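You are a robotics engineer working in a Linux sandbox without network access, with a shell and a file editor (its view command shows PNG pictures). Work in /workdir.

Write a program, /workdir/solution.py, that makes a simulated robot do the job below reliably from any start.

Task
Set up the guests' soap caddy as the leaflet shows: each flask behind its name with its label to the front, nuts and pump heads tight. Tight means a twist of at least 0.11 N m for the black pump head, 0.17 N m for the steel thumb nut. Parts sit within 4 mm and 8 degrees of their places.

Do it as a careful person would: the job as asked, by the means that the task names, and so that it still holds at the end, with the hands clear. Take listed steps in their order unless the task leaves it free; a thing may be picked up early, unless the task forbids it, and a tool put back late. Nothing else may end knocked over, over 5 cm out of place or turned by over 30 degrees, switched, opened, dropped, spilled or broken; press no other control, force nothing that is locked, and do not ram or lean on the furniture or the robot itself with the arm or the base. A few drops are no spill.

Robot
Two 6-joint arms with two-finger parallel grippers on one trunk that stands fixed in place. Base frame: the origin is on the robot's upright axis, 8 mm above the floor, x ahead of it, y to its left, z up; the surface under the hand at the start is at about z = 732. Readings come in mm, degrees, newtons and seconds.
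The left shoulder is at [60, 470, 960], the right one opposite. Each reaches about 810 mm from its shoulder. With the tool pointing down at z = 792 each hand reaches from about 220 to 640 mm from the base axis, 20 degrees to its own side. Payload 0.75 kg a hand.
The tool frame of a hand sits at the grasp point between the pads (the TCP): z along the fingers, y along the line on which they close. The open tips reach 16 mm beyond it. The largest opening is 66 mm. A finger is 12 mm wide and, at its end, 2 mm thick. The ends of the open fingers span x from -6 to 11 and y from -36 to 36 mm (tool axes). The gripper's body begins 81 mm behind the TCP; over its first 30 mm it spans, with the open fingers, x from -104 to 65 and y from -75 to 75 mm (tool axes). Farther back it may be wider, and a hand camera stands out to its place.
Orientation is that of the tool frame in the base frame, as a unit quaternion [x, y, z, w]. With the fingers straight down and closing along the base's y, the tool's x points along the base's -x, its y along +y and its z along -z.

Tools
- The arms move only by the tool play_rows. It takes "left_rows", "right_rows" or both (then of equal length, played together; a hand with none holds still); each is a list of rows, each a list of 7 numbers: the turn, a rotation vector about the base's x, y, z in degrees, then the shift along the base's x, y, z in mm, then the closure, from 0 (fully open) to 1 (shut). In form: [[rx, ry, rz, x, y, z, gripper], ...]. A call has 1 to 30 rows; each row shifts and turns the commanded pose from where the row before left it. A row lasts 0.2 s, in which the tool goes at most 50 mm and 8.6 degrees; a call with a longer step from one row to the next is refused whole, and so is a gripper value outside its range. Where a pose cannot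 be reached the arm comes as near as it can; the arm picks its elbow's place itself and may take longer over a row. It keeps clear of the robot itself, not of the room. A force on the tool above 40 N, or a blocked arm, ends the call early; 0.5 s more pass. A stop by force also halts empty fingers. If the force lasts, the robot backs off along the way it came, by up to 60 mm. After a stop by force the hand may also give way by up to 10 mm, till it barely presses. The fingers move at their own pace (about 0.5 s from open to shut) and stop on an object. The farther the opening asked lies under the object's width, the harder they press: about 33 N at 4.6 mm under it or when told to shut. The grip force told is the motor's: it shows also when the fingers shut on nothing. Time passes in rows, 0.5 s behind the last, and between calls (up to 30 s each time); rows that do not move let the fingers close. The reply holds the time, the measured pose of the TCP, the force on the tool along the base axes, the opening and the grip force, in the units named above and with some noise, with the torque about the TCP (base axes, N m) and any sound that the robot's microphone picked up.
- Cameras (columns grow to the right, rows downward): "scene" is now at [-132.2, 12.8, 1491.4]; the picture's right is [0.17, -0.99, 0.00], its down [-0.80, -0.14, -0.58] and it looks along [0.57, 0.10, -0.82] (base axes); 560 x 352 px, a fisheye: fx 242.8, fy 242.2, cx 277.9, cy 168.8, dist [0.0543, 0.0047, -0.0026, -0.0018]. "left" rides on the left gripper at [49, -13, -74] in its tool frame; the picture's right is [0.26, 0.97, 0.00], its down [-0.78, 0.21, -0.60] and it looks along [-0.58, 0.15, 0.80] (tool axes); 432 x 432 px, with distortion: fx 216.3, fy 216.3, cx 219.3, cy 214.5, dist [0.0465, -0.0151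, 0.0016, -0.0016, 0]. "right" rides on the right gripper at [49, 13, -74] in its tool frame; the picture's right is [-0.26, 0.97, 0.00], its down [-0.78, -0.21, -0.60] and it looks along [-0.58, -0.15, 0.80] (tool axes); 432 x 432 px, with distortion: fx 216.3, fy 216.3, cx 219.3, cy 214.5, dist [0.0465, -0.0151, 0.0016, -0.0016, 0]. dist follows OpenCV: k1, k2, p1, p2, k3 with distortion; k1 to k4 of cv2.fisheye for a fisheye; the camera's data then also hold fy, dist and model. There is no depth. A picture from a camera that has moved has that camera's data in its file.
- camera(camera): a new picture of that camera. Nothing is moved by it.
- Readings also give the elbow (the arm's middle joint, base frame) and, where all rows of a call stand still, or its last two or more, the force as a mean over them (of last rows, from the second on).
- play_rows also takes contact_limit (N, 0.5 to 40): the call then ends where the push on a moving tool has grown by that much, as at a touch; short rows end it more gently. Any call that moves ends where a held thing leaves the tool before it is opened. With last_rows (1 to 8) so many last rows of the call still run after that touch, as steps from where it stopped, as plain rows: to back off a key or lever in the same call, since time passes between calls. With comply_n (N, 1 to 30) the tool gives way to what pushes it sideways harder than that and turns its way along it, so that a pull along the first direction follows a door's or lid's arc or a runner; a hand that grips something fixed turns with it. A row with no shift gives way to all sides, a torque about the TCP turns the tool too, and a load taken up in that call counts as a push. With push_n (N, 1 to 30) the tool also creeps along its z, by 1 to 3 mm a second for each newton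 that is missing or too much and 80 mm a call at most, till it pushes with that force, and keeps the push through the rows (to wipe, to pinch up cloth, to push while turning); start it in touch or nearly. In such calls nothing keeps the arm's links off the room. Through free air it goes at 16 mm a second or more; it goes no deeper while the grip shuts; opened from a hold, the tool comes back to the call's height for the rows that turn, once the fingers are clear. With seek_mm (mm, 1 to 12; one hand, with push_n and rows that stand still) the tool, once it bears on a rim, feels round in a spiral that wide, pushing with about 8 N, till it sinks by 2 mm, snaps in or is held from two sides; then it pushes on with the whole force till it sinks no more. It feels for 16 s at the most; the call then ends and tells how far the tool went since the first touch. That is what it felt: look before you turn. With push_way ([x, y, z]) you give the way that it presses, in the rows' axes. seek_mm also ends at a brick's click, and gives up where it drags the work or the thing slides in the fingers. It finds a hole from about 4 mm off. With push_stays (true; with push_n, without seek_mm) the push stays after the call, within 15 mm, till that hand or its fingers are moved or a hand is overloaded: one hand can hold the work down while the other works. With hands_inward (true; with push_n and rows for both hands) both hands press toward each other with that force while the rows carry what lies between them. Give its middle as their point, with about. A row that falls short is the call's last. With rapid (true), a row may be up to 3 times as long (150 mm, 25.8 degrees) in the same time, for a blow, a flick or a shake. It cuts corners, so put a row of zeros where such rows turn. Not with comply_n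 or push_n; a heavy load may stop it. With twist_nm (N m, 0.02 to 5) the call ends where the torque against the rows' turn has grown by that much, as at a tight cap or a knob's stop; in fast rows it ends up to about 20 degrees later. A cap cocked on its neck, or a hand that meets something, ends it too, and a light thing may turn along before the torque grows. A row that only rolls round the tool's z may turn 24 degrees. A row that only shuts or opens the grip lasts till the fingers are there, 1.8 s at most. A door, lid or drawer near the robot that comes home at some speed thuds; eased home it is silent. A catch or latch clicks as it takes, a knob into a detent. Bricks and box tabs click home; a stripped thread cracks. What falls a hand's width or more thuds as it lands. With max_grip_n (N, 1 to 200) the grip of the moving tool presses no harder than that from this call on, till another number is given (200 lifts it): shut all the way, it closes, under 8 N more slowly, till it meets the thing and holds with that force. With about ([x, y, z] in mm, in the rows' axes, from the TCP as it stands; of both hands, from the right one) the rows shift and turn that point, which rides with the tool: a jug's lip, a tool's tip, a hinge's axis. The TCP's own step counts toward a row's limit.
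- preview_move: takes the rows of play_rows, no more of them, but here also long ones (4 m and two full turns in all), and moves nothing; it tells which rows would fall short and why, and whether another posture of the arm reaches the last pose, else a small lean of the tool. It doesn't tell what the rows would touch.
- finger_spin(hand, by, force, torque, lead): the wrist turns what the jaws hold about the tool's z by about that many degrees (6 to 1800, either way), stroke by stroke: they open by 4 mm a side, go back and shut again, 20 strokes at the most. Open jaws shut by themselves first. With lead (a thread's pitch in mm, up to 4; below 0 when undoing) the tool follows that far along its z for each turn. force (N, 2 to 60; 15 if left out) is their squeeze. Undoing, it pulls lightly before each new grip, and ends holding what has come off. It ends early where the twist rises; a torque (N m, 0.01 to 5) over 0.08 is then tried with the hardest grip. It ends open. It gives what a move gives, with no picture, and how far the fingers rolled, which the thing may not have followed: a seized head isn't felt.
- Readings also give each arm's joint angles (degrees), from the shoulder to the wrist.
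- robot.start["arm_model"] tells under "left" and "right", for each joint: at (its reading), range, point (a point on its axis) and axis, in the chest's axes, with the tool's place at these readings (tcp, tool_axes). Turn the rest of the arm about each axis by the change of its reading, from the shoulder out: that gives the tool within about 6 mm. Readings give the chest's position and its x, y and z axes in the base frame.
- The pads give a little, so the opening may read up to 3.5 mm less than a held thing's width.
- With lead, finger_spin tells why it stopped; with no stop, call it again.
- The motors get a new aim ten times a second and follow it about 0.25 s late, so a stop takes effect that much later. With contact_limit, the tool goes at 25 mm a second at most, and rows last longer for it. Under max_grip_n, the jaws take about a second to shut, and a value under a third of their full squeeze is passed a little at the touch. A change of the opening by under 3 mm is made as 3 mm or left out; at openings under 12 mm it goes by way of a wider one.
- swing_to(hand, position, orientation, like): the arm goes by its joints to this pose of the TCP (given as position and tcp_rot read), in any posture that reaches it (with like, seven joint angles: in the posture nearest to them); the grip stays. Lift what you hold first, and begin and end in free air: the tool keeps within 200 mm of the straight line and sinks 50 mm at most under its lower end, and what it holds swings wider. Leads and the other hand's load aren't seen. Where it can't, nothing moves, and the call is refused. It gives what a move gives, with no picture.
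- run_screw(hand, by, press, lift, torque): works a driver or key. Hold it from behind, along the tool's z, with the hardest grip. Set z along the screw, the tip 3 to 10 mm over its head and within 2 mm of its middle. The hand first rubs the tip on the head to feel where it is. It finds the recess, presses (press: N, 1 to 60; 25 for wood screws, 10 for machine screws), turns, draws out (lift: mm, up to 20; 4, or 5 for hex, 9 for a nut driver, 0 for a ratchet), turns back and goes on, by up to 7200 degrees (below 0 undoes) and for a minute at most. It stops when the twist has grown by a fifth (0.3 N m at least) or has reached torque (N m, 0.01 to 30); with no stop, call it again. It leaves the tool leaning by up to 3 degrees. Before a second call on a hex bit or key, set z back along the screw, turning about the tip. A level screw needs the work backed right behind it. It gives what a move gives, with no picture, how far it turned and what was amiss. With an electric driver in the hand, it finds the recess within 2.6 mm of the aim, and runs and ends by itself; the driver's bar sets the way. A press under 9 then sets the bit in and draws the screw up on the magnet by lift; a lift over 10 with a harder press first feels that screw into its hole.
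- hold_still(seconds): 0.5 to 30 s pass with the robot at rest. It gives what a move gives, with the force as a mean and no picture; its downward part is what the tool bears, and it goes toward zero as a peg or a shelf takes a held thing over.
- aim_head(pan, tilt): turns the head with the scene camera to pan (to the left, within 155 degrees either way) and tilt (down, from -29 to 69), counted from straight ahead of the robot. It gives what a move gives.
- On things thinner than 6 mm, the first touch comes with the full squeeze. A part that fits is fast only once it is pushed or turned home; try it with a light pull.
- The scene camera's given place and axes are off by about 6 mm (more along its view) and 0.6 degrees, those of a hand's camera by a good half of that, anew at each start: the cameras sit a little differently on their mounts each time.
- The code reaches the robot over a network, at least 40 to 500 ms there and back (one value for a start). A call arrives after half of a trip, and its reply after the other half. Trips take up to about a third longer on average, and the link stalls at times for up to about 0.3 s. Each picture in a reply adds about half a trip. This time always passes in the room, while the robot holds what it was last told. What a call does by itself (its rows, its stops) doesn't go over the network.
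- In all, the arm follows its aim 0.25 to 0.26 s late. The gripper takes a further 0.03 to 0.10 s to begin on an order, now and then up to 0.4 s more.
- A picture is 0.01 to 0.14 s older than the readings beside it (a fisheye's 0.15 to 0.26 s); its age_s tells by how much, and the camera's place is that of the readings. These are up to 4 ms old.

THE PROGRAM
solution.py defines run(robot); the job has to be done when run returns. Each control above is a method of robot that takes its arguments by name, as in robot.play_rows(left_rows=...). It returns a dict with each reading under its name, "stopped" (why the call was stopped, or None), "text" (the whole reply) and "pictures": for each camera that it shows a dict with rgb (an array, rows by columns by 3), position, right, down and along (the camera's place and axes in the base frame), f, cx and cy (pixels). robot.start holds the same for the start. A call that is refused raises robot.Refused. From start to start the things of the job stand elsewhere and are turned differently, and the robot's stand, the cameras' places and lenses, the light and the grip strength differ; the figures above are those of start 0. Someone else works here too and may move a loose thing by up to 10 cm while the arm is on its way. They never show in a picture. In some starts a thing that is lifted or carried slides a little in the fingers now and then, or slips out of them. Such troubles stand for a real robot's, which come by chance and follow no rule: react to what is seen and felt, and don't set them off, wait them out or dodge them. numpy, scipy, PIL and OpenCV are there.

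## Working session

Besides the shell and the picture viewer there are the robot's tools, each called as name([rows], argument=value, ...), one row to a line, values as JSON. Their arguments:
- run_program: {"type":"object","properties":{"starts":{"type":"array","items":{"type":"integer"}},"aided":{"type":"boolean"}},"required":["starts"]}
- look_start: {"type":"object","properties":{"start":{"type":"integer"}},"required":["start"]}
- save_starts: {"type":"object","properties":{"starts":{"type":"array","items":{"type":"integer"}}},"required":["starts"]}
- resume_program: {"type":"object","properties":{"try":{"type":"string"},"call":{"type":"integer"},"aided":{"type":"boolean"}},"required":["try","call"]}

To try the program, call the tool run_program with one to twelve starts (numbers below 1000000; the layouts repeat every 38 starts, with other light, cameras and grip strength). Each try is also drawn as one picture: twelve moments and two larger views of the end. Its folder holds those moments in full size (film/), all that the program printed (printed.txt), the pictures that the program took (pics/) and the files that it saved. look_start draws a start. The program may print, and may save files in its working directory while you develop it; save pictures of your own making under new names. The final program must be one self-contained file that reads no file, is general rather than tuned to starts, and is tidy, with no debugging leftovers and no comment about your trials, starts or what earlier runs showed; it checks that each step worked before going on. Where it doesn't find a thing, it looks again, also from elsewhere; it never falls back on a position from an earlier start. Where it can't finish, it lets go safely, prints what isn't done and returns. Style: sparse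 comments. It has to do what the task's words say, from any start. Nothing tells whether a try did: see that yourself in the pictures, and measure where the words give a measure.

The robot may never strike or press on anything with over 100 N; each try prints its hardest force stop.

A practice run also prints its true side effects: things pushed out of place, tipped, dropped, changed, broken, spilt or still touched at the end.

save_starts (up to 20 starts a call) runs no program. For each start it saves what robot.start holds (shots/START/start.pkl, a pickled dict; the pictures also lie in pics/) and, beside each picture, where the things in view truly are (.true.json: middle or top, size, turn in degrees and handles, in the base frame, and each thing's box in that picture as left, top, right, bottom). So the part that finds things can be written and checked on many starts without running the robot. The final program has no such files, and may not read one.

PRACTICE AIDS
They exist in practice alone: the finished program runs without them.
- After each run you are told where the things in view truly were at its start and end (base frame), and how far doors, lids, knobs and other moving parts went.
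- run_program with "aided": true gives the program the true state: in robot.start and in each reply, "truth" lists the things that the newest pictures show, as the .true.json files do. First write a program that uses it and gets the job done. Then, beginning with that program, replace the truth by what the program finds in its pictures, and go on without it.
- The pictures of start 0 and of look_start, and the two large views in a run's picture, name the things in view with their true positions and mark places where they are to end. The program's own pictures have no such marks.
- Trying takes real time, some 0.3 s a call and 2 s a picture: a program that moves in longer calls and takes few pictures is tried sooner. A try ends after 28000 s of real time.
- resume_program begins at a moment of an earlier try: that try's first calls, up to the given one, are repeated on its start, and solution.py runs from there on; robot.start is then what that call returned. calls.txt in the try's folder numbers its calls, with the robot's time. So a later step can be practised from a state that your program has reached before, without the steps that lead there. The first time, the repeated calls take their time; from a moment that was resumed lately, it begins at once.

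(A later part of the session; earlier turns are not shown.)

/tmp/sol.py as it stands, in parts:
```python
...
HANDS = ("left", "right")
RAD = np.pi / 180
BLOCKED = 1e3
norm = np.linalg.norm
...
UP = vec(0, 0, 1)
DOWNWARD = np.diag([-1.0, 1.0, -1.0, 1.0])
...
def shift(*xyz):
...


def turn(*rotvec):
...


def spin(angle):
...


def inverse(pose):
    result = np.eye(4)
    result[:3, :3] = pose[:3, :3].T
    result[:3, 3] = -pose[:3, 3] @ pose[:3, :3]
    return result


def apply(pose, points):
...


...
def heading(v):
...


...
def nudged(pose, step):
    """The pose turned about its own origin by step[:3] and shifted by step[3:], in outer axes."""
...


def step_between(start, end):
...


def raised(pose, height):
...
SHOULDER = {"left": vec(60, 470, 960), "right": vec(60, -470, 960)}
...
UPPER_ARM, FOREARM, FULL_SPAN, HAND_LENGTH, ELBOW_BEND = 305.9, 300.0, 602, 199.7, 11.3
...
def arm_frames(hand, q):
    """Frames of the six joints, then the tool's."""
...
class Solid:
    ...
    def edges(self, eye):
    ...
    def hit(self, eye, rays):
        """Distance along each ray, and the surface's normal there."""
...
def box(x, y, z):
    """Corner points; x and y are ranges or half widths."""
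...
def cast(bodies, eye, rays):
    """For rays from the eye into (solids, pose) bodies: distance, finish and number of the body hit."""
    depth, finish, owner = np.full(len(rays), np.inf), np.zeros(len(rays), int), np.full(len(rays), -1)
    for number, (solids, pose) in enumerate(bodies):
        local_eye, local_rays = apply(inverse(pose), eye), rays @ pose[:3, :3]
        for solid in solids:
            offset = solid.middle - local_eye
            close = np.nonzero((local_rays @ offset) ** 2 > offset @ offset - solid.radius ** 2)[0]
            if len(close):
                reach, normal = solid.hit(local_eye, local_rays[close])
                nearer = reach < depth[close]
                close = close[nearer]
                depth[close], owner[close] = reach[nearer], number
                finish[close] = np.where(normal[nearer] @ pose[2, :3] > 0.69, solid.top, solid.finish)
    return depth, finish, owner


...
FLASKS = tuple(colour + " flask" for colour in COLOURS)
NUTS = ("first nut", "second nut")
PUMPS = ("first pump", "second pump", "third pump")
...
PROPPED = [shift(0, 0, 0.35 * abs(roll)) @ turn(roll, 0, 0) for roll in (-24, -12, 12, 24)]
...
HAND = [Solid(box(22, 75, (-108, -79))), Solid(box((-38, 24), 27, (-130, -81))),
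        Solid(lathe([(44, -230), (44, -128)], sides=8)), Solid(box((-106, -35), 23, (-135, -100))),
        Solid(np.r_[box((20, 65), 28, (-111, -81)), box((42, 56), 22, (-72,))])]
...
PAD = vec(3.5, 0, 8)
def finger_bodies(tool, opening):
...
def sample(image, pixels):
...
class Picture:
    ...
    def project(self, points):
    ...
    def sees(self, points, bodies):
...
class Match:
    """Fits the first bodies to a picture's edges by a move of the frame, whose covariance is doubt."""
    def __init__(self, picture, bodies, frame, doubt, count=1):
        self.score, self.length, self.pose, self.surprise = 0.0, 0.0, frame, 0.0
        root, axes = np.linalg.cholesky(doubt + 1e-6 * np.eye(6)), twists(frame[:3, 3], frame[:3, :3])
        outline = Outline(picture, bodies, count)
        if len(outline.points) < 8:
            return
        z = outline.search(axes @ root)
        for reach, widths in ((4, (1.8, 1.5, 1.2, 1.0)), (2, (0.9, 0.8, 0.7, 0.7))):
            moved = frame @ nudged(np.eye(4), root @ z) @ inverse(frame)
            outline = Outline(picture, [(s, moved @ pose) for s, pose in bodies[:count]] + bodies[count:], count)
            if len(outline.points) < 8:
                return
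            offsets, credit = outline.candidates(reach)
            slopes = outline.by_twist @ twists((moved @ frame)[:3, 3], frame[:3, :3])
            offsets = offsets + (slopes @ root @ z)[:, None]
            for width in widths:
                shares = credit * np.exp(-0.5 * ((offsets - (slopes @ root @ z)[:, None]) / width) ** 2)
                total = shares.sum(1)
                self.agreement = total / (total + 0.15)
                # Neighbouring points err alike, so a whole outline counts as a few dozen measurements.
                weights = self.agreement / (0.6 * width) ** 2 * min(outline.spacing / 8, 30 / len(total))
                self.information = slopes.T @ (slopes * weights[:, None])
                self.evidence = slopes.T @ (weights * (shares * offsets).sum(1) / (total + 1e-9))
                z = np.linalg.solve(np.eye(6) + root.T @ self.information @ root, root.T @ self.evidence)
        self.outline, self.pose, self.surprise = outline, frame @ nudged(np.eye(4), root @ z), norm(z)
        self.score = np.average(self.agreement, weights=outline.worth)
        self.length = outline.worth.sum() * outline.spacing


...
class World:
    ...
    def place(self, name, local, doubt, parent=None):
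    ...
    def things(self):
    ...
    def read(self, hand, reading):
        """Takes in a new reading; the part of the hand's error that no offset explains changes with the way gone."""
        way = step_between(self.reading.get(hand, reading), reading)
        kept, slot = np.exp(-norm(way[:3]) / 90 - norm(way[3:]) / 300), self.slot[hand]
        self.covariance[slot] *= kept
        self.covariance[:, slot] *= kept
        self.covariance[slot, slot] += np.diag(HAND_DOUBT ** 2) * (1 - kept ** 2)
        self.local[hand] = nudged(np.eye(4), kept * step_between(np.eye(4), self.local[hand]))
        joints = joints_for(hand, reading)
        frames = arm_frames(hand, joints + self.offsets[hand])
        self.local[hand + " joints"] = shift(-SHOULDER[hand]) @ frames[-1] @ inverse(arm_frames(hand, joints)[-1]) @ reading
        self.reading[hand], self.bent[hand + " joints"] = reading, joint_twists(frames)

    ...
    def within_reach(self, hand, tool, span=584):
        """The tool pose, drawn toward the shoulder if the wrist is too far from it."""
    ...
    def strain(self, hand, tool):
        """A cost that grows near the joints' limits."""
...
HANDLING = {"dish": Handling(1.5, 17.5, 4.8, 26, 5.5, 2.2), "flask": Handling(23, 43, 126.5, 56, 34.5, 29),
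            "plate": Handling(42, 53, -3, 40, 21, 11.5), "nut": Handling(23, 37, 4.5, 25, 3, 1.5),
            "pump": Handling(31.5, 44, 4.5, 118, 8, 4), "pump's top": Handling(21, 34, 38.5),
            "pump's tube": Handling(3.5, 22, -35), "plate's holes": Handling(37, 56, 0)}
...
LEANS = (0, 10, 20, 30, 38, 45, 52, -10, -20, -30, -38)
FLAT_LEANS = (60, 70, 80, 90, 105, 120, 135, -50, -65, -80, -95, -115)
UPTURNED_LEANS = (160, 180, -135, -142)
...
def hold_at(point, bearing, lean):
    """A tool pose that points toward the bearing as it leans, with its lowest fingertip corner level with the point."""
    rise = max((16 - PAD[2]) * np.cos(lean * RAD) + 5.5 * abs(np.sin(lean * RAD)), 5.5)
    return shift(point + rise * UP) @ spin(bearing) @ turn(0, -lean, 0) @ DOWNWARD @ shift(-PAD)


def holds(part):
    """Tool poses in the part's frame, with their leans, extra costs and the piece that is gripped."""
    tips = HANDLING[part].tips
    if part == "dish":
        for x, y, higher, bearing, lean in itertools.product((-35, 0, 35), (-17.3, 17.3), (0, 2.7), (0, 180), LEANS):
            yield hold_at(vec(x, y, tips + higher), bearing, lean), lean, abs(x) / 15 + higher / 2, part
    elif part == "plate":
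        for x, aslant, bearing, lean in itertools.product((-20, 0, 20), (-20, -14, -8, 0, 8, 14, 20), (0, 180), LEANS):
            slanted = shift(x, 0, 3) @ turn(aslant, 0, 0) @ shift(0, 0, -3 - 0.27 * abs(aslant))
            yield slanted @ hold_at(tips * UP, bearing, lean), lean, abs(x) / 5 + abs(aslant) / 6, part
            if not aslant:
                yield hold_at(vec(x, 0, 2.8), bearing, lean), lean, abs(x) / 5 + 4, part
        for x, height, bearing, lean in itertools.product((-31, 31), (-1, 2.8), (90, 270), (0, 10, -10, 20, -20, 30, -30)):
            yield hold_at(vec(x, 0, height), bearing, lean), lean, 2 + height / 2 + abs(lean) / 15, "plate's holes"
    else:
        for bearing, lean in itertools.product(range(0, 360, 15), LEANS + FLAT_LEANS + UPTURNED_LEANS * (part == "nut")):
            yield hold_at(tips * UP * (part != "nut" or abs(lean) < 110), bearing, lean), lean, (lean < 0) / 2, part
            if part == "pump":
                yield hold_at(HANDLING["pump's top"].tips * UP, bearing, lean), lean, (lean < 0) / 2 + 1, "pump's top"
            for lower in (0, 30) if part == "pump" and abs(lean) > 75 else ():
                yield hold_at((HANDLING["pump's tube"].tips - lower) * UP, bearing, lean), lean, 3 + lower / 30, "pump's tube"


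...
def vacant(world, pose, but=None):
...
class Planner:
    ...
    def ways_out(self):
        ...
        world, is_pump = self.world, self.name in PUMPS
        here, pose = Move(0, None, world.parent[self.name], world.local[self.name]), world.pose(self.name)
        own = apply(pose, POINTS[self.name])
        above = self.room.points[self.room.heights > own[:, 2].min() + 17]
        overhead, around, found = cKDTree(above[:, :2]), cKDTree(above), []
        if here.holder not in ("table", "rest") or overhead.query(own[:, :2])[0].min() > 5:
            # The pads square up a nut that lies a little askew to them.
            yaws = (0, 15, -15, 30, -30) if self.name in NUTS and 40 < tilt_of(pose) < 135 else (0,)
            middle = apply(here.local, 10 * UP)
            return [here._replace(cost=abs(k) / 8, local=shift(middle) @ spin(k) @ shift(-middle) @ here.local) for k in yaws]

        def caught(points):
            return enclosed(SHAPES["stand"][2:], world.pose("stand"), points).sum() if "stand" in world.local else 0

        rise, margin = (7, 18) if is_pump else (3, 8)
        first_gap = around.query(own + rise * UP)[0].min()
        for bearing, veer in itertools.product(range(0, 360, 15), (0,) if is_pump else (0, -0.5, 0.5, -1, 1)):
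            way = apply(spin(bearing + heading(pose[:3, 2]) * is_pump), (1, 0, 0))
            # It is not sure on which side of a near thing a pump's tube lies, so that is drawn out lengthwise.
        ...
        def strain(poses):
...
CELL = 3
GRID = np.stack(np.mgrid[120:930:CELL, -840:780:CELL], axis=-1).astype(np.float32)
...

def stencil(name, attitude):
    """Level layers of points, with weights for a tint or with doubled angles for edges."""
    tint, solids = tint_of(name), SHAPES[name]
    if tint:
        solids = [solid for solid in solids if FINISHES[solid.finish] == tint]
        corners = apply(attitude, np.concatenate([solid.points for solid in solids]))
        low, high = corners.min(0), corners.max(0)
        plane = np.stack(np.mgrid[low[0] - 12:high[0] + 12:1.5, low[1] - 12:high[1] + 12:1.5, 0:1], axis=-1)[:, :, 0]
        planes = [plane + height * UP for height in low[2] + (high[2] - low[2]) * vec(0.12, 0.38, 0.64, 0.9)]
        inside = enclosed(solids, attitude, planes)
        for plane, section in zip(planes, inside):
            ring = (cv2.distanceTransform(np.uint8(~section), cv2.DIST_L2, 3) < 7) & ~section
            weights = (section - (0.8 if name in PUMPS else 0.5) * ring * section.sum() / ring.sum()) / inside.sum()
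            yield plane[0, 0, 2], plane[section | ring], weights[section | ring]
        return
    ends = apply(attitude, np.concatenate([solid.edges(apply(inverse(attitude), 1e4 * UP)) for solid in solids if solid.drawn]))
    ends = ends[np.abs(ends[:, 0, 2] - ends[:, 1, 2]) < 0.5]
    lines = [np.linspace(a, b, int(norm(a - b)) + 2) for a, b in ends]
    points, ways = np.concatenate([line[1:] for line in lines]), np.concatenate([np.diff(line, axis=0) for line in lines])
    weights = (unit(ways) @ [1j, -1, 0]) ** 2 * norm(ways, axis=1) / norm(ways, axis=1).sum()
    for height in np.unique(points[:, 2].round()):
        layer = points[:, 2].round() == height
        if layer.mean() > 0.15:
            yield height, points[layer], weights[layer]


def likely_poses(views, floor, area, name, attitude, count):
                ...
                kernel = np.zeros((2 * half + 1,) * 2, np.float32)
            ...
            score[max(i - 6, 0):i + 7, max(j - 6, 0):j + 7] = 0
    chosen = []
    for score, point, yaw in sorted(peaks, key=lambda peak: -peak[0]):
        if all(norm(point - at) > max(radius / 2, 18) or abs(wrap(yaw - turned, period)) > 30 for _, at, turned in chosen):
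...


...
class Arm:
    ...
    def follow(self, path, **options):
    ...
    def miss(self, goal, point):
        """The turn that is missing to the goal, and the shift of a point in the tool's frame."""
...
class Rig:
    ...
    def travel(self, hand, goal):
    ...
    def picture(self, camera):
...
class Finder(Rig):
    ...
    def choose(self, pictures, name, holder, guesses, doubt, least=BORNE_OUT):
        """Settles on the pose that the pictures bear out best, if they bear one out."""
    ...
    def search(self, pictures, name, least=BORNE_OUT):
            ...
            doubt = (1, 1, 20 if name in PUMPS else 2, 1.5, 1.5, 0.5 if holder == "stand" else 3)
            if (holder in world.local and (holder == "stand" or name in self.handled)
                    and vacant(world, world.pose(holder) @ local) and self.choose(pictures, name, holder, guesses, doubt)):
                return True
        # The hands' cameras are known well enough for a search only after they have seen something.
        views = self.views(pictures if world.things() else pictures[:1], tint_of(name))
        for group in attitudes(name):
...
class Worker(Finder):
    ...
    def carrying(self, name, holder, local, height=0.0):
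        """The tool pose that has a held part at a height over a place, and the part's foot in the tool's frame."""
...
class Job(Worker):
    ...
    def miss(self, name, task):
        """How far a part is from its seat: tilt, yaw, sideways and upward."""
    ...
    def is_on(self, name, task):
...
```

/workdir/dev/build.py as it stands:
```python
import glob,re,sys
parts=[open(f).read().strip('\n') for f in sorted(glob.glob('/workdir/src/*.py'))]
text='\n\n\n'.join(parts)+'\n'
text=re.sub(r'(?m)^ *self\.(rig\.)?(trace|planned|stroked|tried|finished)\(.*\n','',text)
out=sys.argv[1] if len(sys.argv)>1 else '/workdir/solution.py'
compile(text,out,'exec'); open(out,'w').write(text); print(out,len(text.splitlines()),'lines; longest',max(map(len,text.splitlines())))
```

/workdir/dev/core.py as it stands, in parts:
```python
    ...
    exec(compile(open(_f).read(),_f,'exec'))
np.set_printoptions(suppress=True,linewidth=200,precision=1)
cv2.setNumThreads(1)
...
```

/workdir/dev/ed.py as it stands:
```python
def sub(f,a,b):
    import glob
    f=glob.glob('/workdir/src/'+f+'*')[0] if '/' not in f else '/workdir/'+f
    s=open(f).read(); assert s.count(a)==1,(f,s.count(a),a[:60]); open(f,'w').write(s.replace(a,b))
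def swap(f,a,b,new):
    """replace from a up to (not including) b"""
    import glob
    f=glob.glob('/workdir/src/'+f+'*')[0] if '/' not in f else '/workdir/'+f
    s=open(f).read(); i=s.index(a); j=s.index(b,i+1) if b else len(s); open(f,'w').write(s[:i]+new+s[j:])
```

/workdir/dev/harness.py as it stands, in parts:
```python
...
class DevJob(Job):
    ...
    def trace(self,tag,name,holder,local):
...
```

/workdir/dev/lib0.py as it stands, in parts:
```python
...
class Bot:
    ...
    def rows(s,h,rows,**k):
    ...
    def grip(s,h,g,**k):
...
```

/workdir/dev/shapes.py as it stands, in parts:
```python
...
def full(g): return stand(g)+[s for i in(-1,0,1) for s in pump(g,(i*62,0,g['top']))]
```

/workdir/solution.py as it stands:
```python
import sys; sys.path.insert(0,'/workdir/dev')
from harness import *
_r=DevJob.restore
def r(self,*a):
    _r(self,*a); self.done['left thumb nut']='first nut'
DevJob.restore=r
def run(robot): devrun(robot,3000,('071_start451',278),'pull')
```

```bash
cd /workdir/src; awk 'length>120 {print FILENAME":"FNR": "$0}' *.py; python3 -m pyflakes /tmp/sol.py 2>&1 | head; python3 - <<'EOF'
import ast,re,collections
t=open('/tmp/sol.py').read(); tree=ast.parse(t); c=collections.Counter(re.findall(r'\w+',t))
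names=set()
for n in ast.walk(tree):
    if isinstance(n,(ast.FunctionDef,ast.ClassDef)): names.add(n.name)
    if isinstance(n,ast.Name) and isinstance(n.ctx,ast.Store): names.add(n.id)
print([n for n in names if c[n]<2])
st=collections.Counter(); ld=collections.Counter()
for n in ast.walk(tree):
    if isinstance(n,ast.Attribute): (st if isinstance(n.ctx,ast.Store) else ld)[n.attr]+=1
print([k for k in st if not ld[k]])
for f in ast.walk(tree):
    if isinstance(f,ast.FunctionDef):
        s={n.id for n in ast.walk(f) if isinstance(n,ast.Name) and isinstance(n.ctx,ast.Store)}|{a.arg for a in f.args.args}
        l={n.id for n in ast.walk(f) if isinstance(n,ast.Name) and isinstance(n.ctx,ast.Load)}
        if s-l-{'_','self'}: print(f.name,s-l-{'_','self'})
EOF
grep -n "cast(" *.py | cut -c1-140
```

```text
10_geometry.py:123:     outward, across = np.cos(waist) * rows[0] + np.sin(waist) * rows[1], np.cos(waist) * rows[1] - np.sin(waist) * rows[0]
25_parts.py:23:          [Task("pump head on the " + flask, PUMPS, flask, shift(0, 0, THREADS["pump"].start), (0,)) for flask in FLASKS]]
30_pictures.py:154:         tries = np.r_[np.zeros((1, len(sizes))), rng.normal(size=(int(min(60 * sizes[0] ** 2, 6000)), len(sizes))) * 1.2]
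40_world.py:130:         self.local[hand + " joints"] = shift(-SHOULDER[hand]) @ frames[-1] @ inverse(arm_frames(hand, joints)[-1]) @ reading
47_plans.py:4: # Heights over its seat: lift, from where it comes straight down; entry, where it can catch; inside, where it is past that.
47_plans.py:12: Move = namedtuple("Move", "cost grip holder local final aside", defaults=(BLOCKED, None, None, None, False, [np.eye(4)]))
47_plans.py:51:         for x, height, bearing, lean in itertools.product((-31, 31), (-1, 2.8), (90, 270), (0, 10, -10, 20, -20, 30, -30)):
47_plans.py:54:         for bearing, lean in itertools.product(range(0, 360, 15), LEANS + FLAT_LEANS + UPTURNED_LEANS * (part == "nut")):
47_plans.py:59:                 yield hold_at((HANDLING["pump's tube"].tips - lower) * UP, bearing, lean), lean, 3 + lower / 30, "pump's tube"
47_plans.py:117:     yaws = [(0, yaw) for yaw in task.yaws] + [(15 + abs(k) / 60, k) for k in range(-160, 181, 20) if task.parts == PUMPS]
47_plans.py:141:             return [here._replace(cost=abs(k) / 8, local=shift(middle) @ spin(k) @ shift(-middle) @ here.local) for k in yaws]
47_plans.py:156:                 cost += 0.08 + max(12 - gap, 0) / 40 + 3 * (gap < min(first_gap - 1.5, 5) or caught(moved) > caught(own))
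47_plans.py:173:             result[left], result[~left] = self.world.strain("left", poses[left]), self.world.strain("right", poses[~left])
47_plans.py:177:         costs = 2 * sum(map(strain, (tools, lifted, backed(tools, back)))) + costs + place.cost + BLOCKED * (tools[:, 2, 2] > 0)
48_search.py:59:     points = apply(pose, np.stack(np.meshgrid(np.linspace(-75, 75, 16), np.linspace(-16, 16, 5), 13), axis=-1).reshape(-1, 3))
48_search.py:61:     return np.clip(5 * sample(picture.tone, picture.project(points))[seen, 0].mean() - 0.5, 0, 1) if seen.sum() > 8 else 1
48_search.py:79:     ends = apply(attitude, np.concatenate([solid.edges(apply(inverse(attitude), 1e4 * UP)) for solid in solids if solid.drawn]))
48_search.py:82:     points, ways = np.concatenate([line[1:] for line in lines]), np.concatenate([np.diff(line, axis=0) for line in lines])
48_search.py:99:     allowed = cv2.fillConvexPoly(np.zeros(GRID.shape[:2], np.float32), np.int32((area - GRID[0, 0])[..., ::-1] / CELL), 1)
48_search.py:100:     for yaw in np.linspace(0, period, int(period * RAD * radius / (10 if tint else 5 + radius / 60)) + 1, endpoint=False):
48_search.py:116:         if all(norm(point - at) > max(radius / 2, 18) or abs(wrap(yaw - turned, period)) > 30 for _, at, turned in chosen):
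50_arms.py:97:         """A fine move of a point toward the upright through its goal. The shoulder, which sticks most, only ever sinks."""
50_arms.py:232:         for turned, lean, distance in itertools.product(range(-120, 121, 20), (0, 20, 35, 50, 62), (130, 170, 220, 280, 360)):
50_arms.py:234:             tool = shift(middle) @ spin(bearing) @ turn(0, -lean, 0) @ DOWNWARD @ shift(0.2 * distance - 32, 0, -distance)
50_arms.py:248:                 bodies += finger_bodies(arm.tool, arm.opening) + [(HAND, arm.tool), (LINK, frames[1]), (LINK, frames[2])]
60_finder.py:71:                     and vacant(world, world.pose(holder) @ local) and self.choose(pictures, name, holder, guesses, doubt)):
60_finder.py:84:             if self.choose(pictures, name, "table", guesses, doubt if world.things() else (0, 0, 4, 25, 15, 0.1), least):
60_finder.py:90:                     self.choose(pictures, name, "table", [world.local[name]] + [level @ k for k in PROPPED], (3, 3, 2, 3, 3, 3))
60_finder.py:105:                 view = shift(x - offset, (y + offset) * side, 1070) @ spin((yaw - offset / 2) * side) @ turn(0, -lean, 0)
70_skills.py:119:                 arm.follow([self.carrying(name, holder, local, k)[0] for k in np.linspace(above, height, 7)[1:]], pace=15)
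70_skills.py:184:                 if np.all(np.abs(step_between(local, world.pose(name, holder))[3:]) < ((3, 3, 4) if name in NUTS else (9, 9, 5))):
70_skills.py:194:         """Lets the plate slide the rest of the way, and nudges it to both sides in case an end has stayed on its stud."""
70_skills.py:290:         """Runs a part down its thread until it has resisted several times; a nut the more often the weaker the grip is."""
70_skills.py:315:         """Takes the best grip for the next stroke, a little higher than for carrying. Gives it and how far it can turn."""
70_skills.py:336:         arm.follow([world.pose(name) @ spin(-k) @ grip.tool for k in np.linspace(gone, 0, int(abs(gone) / 7.6) + 2)[1:]])
80_job.py:35:         names = [name for name in task.parts if name not in self.done.values() and not any(self.is_on(name, k) for k in begun)]
80_job.py:57:         if not (self.is_on(name, task) and (task.title in self.turned or np.all(self.miss(name, task) < (4, 7, 3.5, 3)))):
80_job.py:107:             if not arm.follow([world.within_reach(hand, raised(arm.tool, rise * k / 4), FULL_SPAN) for k in (1, 2, 3, 4)], pace=12):
80_job.py:181:         far = norm((world.pose(task.holder) @ task.local)[:3, 3] - np.mean(loose, axis=0)) if loose and task.holder in world.local else 0
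python3.13: No module named pyflakes
['run']
['surprise', 'outline']
20_solids.py:89:def cast(bodies, eye, rays):
30_pictures.py:68:        return self.shows(points) & (cast(bodies, eye, unit(points - eye))[0] > norm(points - eye, axis=1) - 3)
30_pictures.py:102:        depth, finish, _ = (k.reshape(3, -1) for k in cast(bodies, eye, probes))
48_search.py:17:    depth, finish, _ = cast(bodies, picture.pose[:3, 3], picture.rays(pixels))
50_arms.py:238:                hidden = cast(bodies, eye, unit(points - eye))[0] < norm(points - eye, axis=1) - 10
```

```bash
cd /workdir/dev; cp -r ../src ../src_073; cat > e1.py <<'EOF'
from ed import *
sub('10','''    outward, across = np.cos(waist) * rows[0] + np.sin(waist) * rows[1], np.cos(waist) * rows[1] - np.sin(waist) * rows[0]
''','''    outward = np.cos(waist) * rows[0] + np.sin(waist) * rows[1]
    across = np.cos(waist) * rows[1] - np.sin(waist) * rows[0]
''')
sub('25','''THREADS["pump"].start), (0,)) for flask in FLASKS]]''','''THREADS["pump"].start), (0,))
          for flask in FLASKS]]''')
swap('20','    """For rays from the eye','        local_eye','''    """For rays from the eye into (solids, pose) bodies: the distance and the finish of what they hit."""
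    depth, finish = np.full(len(rays), np.inf), np.zeros(len(rays), int)
    for solids, pose in bodies:
''')
sub('20','depth[close], owner[close] = reach[nearer], number','depth[close] = reach[nearer]')
sub('20','return depth, finish, owner','return depth, finish')
sub('30','depth, finish, _ = (k','depth, finish = (k')
sub('48','depth, finish, _ = cast','depth, finish = cast')
sub('30','self.score, self.length, self.pose, self.surprise = 0.0, 0.0, frame, 0.0','self.score, self.length, self.pose = 0.0, 0.0, frame')
sub('30','''        self.outline, self.pose, self.surprise = outline, frame @ nudged(np.eye(4), root @ z), norm(z)
        self.score = np.average(self.agreement,''','''        self.trace(outline, agreement, norm(z))
        self.pose = frame @ nudged(np.eye(4), root @ z)
        self.score = np.average(agreement,''')
sub('30','self.agreement = total','agreement = total')
sub('30','weights = self.agreement /','weights = agreement /')
sub('dev/core.py','np.set_printoptions(','''def _tr(self,o,a,s): self.outline,self.agreement,self.surprise=o,a,s
Match.trace=_tr; Match.surprise=0.
np.set_printoptions(''')
sub('30','''        tries = np.r_[np.zeros((1, len(sizes))), rng.normal(size=(int(min(60 * sizes[0] ** 2, 6000)), len(sizes))) * 1.2]
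''','''        count = int(min(60 * sizes[0] ** 2, 6000))
        tries = np.r_[np.zeros((1, len(sizes))), rng.normal(size=(count, len(sizes))) * 1.2]
''')
sub('40','''        frames = arm_frames(hand, joints + self.offsets[hand])
        self.local[hand + " joints"] = shift(-SHOULDER[hand]) @ frames[-1] @ inverse(arm_frames(hand, joints)[-1]) @ reading
''','''        frames, plain = arm_frames(hand, joints + self.offsets[hand]), arm_frames(hand, joints)[-1]
        self.local[hand + " joints"] = shift(-SHOULDER[hand]) @ frames[-1] @ inverse(plain) @ reading
''')
sub('47','''# Heights over its seat: lift, from where it comes straight down; entry, where it can catch; inside, where it is past that.''','''# Heights over its seat: lift, from where it comes straight down; entry, where it can catch; inside, just past that.''')
sub('47','''Move = namedtuple("Move", "cost grip holder local final aside", defaults''','''Move = namedtuple("Move", "cost grip holder local final aside",
                  defaults''')
sub('47','''        for x, height, bearing, lean in itertools.product((-31, 31), (-1, 2.8), (90, 270), (0, 10, -10, 20, -20, 30, -30)):''','''        for x, height, bearing, lean in itertools.product((-31, 31), (-1, 2.8), (90, 270), range(-30, 31, 10)):''')
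sub('47','''        for bearing, lean in itertools.product(range(0, 360, 15), LEANS + FLAT_LEANS + UPTURNED_LEANS * (part == "nut")):
''','''        leans, top, tube = LEANS + FLAT_LEANS + UPTURNED_LEANS * (part == "nut"), "pump's top", "pump's tube"
        for bearing, lean in itertools.product(range(0, 360, 15), leans):
''')
sub('47','''hold_at(HANDLING["pump's top"].tips * UP, bearing, lean), lean, (lean < 0) / 2 + 1, "pump's top"''','''hold_at(HANDLING[top].tips * UP, bearing, lean), lean, (lean < 0) / 2 + 1, top''')
sub('47','''hold_at((HANDLING["pump's tube"].tips - lower) * UP, bearing, lean), lean, 3 + lower / 30, "pump's tube"''','''hold_at((HANDLING[tube].tips - lower) * UP, bearing, lean), lean, 3 + lower / 30, tube''')
sub('47','''    yaws = [(0, yaw) for yaw in task.yaws] + [(15 + abs(k) / 60, k) for k in range(-160, 181, 20) if task.parts == PUMPS]
''','''    yaws = [(0, yaw) for yaw in task.yaws]
    yaws += [(15 + abs(yaw) / 60, yaw) for yaw in range(-160, 181, 20) if task.parts == PUMPS]
''')
sub('47','''            middle = apply(here.local, 10 * UP)
            return [here._replace(cost=abs(k) / 8, local=shift(middle) @ spin(k) @ shift(-middle) @ here.local) for k in yaws]
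''','''            axis = shift(apply(here.local, 10 * UP))
            return [here._replace(cost=abs(k) / 8, local=axis @ spin(k) @ inverse(axis) @ here.local) for k in yaws]
''')
sub('47','''                cost += 0.08 + max(12 - gap, 0) / 40 + 3 * (gap < min(first_gap - 1.5, 5) or caught(moved) > caught(own))
''','''                scraping = gap < min(first_gap - 1.5, 5) or caught(moved) > caught(own)
                cost += 0.08 + max(12 - gap, 0) / 40 + 3 * scraping
''')
sub('47','''            result[left], result[~left] = self.world.strain("left", poses[left]), self.world.strain("right", poses[~left])
''','''            for hand, chosen in zip(HANDS, (left, ~left)):
                result[chosen] = self.world.strain(hand, poses[chosen])
''')
sub('47','''costs + place.cost + BLOCKED * (tools[:, 2, 2] > 0)
''','''costs + place.cost
        costs += BLOCKED * (tools[:, 2, 2] > 0)
''')
swap('48','    points = apply(pose, np.stack(np.meshgrid(np.linspace(-75','def stencil','''    points = apply(pose, box(range(-75, 76, 10), range(-16, 17, 8), (13,)))
    light = sample(picture.tone, picture.project(points))[picture.sees(points, others), 0]
    return np.clip(5 * light.mean() - 0.5, 0, 1) if len(light) > 8 else 1


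''')
sub('48','''    ends = apply(attitude, np.concatenate([solid.edges(apply(inverse(attitude), 1e4 * UP)) for solid in solids if solid.drawn]))
''','''    eye = apply(inverse(attitude), 1e4 * UP)
    ends = apply(attitude, np.concatenate([solid.edges(eye) for solid in solids if solid.drawn]))
''')
sub('48','''    points, ways = np.concatenate([line[1:] for line in lines]), np.concatenate([np.diff(line, axis=0) for line in lines])''','''    points, ways = np.concatenate([k[1:] for k in lines]), np.concatenate([np.diff(k, axis=0) for k in lines])''')
sub('48','''    allowed = cv2.fillConvexPoly(np.zeros(GRID.shape[:2], np.float32), np.int32((area - GRID[0, 0])[..., ::-1] / CELL), 1)
    for yaw in np.linspace(0, period, int(period * RAD * radius / (10 if tint else 5 + radius / 60)) + 1, endpoint=False):
''','''    border, stride = np.int32((area - GRID[0, 0])[..., ::-1] / CELL), 10 if tint else 5 + radius / 60
    allowed = cv2.fillConvexPoly(np.zeros(GRID.shape[:2], np.float32), border, 1)
    for yaw in np.linspace(0, period, int(period * RAD * radius / stride) + 1, endpoint=False):
''')
sub('48','''    chosen = []
''','''    chosen, apart = [], max(radius / 2, 18)
''')
sub('48','norm(point - at) > max(radius / 2, 18) or','norm(point - at) > apart or')
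sub('50','The shoulder, which sticks most, only ever sinks.','The shoulder sticks most, so it only sinks.')
sub('50','''        for turned, lean, distance in itertools.product(range(-120, 121, 20), (0, 20, 35, 50, 62), (130, 170, 220, 280, 360)):
            bearing = heading(middle - SHOULDER[hand]) + turned
            tool = shift(middle) @ spin(bearing) @ turn(0, -lean, 0) @ DOWNWARD @ shift(0.2 * distance - 32, 0, -distance)
''','''        leans, distances = (0, 20, 35, 50, 62), (130, 170, 220, 280, 360)
        for turned, lean, distance in itertools.product(range(-120, 121, 20), leans, distances):
            bearing = heading(middle - SHOULDER[hand]) + turned
            tool = shift(middle) @ leaning(bearing, lean) @ shift(0.2 * distance - 32, 0, -distance)
''')
sub('10','''def inverse(pose):''','''def leaning(bearing, lean):
    """A tool that points downward, but for a lean toward the bearing."""
    return spin(bearing) @ turn(0, -lean, 0) @ DOWNWARD


def inverse(pose):''')
sub('47','''    """A tool pose that points toward the bearing as it leans, with its lowest fingertip corner level with the point."""''','''    """A tool pose whose lowest fingertip corner is level with the point."""''')
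sub('47','spin(bearing) @ turn(0, -lean, 0) @ DOWNWARD @ shift(-PAD)','leaning(bearing, lean) @ shift(-PAD)')
sub('60','''@ spin((yaw - offset / 2) * side) @ turn(0, -lean, 0)
                self.travel(hand, self.world.within_reach(hand, view @ DOWNWARD))''','''@ leaning((yaw - offset / 2) * side, lean)
                self.travel(hand, self.world.within_reach(hand, view))''')
sub('50','''                bodies += finger_bodies(arm.tool, arm.opening) + [(HAND''','''                bodies += finger_bodies(arm.tool, arm.opening)
                bodies += [(HAND''')
sub('60','''            if (holder in world.local and (holder == "stand" or name in self.handled)
                    and vacant(world, world.pose(holder) @ local) and self.choose(pictures, name, holder, guesses, doubt)):
                return True
''','''            if (holder in world.local and (holder == "stand" or name in self.handled)
                    and vacant(world, world.pose(holder) @ local)
                    and self.choose(pictures, name, holder, guesses, doubt)):
                return True
''')
sub('60','''            if self.choose(pictures, name, "table", guesses, doubt if world.things() else (0, 0, 4, 25, 15, 0.1), least):
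''','''            if not world.things():
                doubt = (0, 0, 4, 25, 15, 0.1)
            if self.choose(pictures, name, "table", guesses, doubt, least):
''')
sub('60','''                    self.choose(pictures, name, "table", [world.local[name]] + [level @ k for k in PROPPED], (3, 3, 2, 3, 3, 3))
''','''                    guesses = [world.local[name]] + [level @ k for k in PROPPED]
                    self.choose(pictures, name, "table", guesses, (3, 3, 2, 3, 3, 3))
''')
sub('70','''                arm.follow([self.carrying(name, holder, local, k)[0] for k in np.linspace(above, height, 7)[1:]], pace=15)
''','''                way = [self.carrying(name, holder, local, k)[0] for k in np.linspace(above, height, 7)[1:]]
                arm.follow(way, pace=15)
''')
sub('70','''                if np.all(np.abs(step_between(local, world.pose(name, holder))[3:]) < ((3, 3, 4) if name in NUTS else (9, 9, 5))):
''','''                miss = step_between(local, world.pose(name, holder))[3:]
                if np.all(np.abs(miss) < ((3, 3, 4) if name in NUTS else (9, 9, 5))):
''')
sub('70','Lets the plate slide the rest of the way, and nudges it to both sides in case an end has stayed on its stud.','Lets the plate slide down, and nudges it to both sides in case an end has stayed on its stud.')
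sub('70','Runs a part down its thread until it has resisted several times; a nut the more often the weaker the grip is.','Runs a part down its thread until it has resisted several times; a nut more often if the grip is weak.')
sub('70','Takes the best grip for the next stroke, a little higher than for carrying. Gives it and how far it can turn.','Takes the best grip for the next stroke, a little higher than for carrying. Gives it and its angle.')
sub('70','''        arm.follow([world.pose(name) @ spin(-k) @ grip.tool for k in np.linspace(gone, 0, int(abs(gone) / 7.6) + 2)[1:]])
''','''        angles = np.linspace(gone, 0, int(abs(gone) / 7.6) + 2)[1:]
        arm.follow([world.pose(name) @ spin(-angle) @ grip.tool for angle in angles])
''')
sub('80','''        names = [name for name in task.parts if name not in self.done.values() and not any(self.is_on(name, k) for k in begun)]
''','''        names = [name for name in task.parts
                 if name not in self.done.values() and not any(self.is_on(name, k) for k in begun)]
''')
sub('80','''        if not (self.is_on(name, task) and (task.title in self.turned or np.all(self.miss(name, task) < (4, 7, 3.5, 3)))):
''','''        seated = task.title in self.turned or np.all(self.miss(name, task) < (4, 7, 3.5, 3))
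        if not (self.is_on(name, task) and seated):
''')
sub('80','''            if not arm.follow([world.within_reach(hand, raised(arm.tool, rise * k / 4), FULL_SPAN) for k in (1, 2, 3, 4)], pace=12):
''','''            way = [world.within_reach(hand, raised(arm.tool, rise * k / 4), FULL_SPAN) for k in (1, 2, 3, 4)]
            if not arm.follow(way, pace=12):
''')
sub('80','''        far = norm((world.pose(task.holder) @ task.local)[:3, 3] - np.mean(loose, axis=0)) if loose and task.holder in world.local else 0
''','''        far = 0
        if loose and task.holder in world.local:
            far = norm((world.pose(task.holder) @ task.local)[:3, 3] - np.mean(loose, axis=0))
''')
EOF
python3 e1.py; python3 build.py /tmp/sol.py; timeout 300 python3 t40.py 071_start451 278 "second nut" 2>&1 | tail -4 | cut -c1-200; grep -n "self.readings\[\"time\"\]\|print(" /tmp/sol.py
```

```text
/tmp/sol.py 2321 lines; longest 120
[396.6  -0.1 735.7] [ 443.5 -324.3  735.8]
17 [(np.float64(2.0), 'right', 10), (np.float64(2.7), 'right', 0), (np.float64(2.8), 'right', 10), (np.float64(3.2), 'right', 0), (np.float64(3.3), 'right', 10), (np.float64(3.9), 'right', 10), (np.fl
6.683250066464514 ('right', Handling(width=23, opening=37, tips=4.5, lift=25, entry=3, inside=1.5), 10) table False closing axis [ 0.4  0.9 -0. ] z [ 0.7 -0.3 -0.6]
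2.0232024992195266 ('right', Handling(width=23, opening=37, tips=4.5, lift=25, entry=3, inside=1.5), 10) caddy True closing axis [ 0.4  0.9 -0. ] z [ 0.7 -0.3 -0.6]
2279:            print(f"Setback at the {task.title}: {setback}")
2308:                print(setback)
2310:        print("Not done: " + ", ".join(undone) if undone else "The caddy is set up.")
2319:        print(setback)
```

```bash
cd /workdir/dev; python3 build.py; rm -rf ../src_074; cp -r ../src ../src_074; cd ..; python3 -c "import solution; print('ok')"; rm -rf __pycache__
```

```text
/workdir/solution.py 2321 lines; longest 120
ok
```

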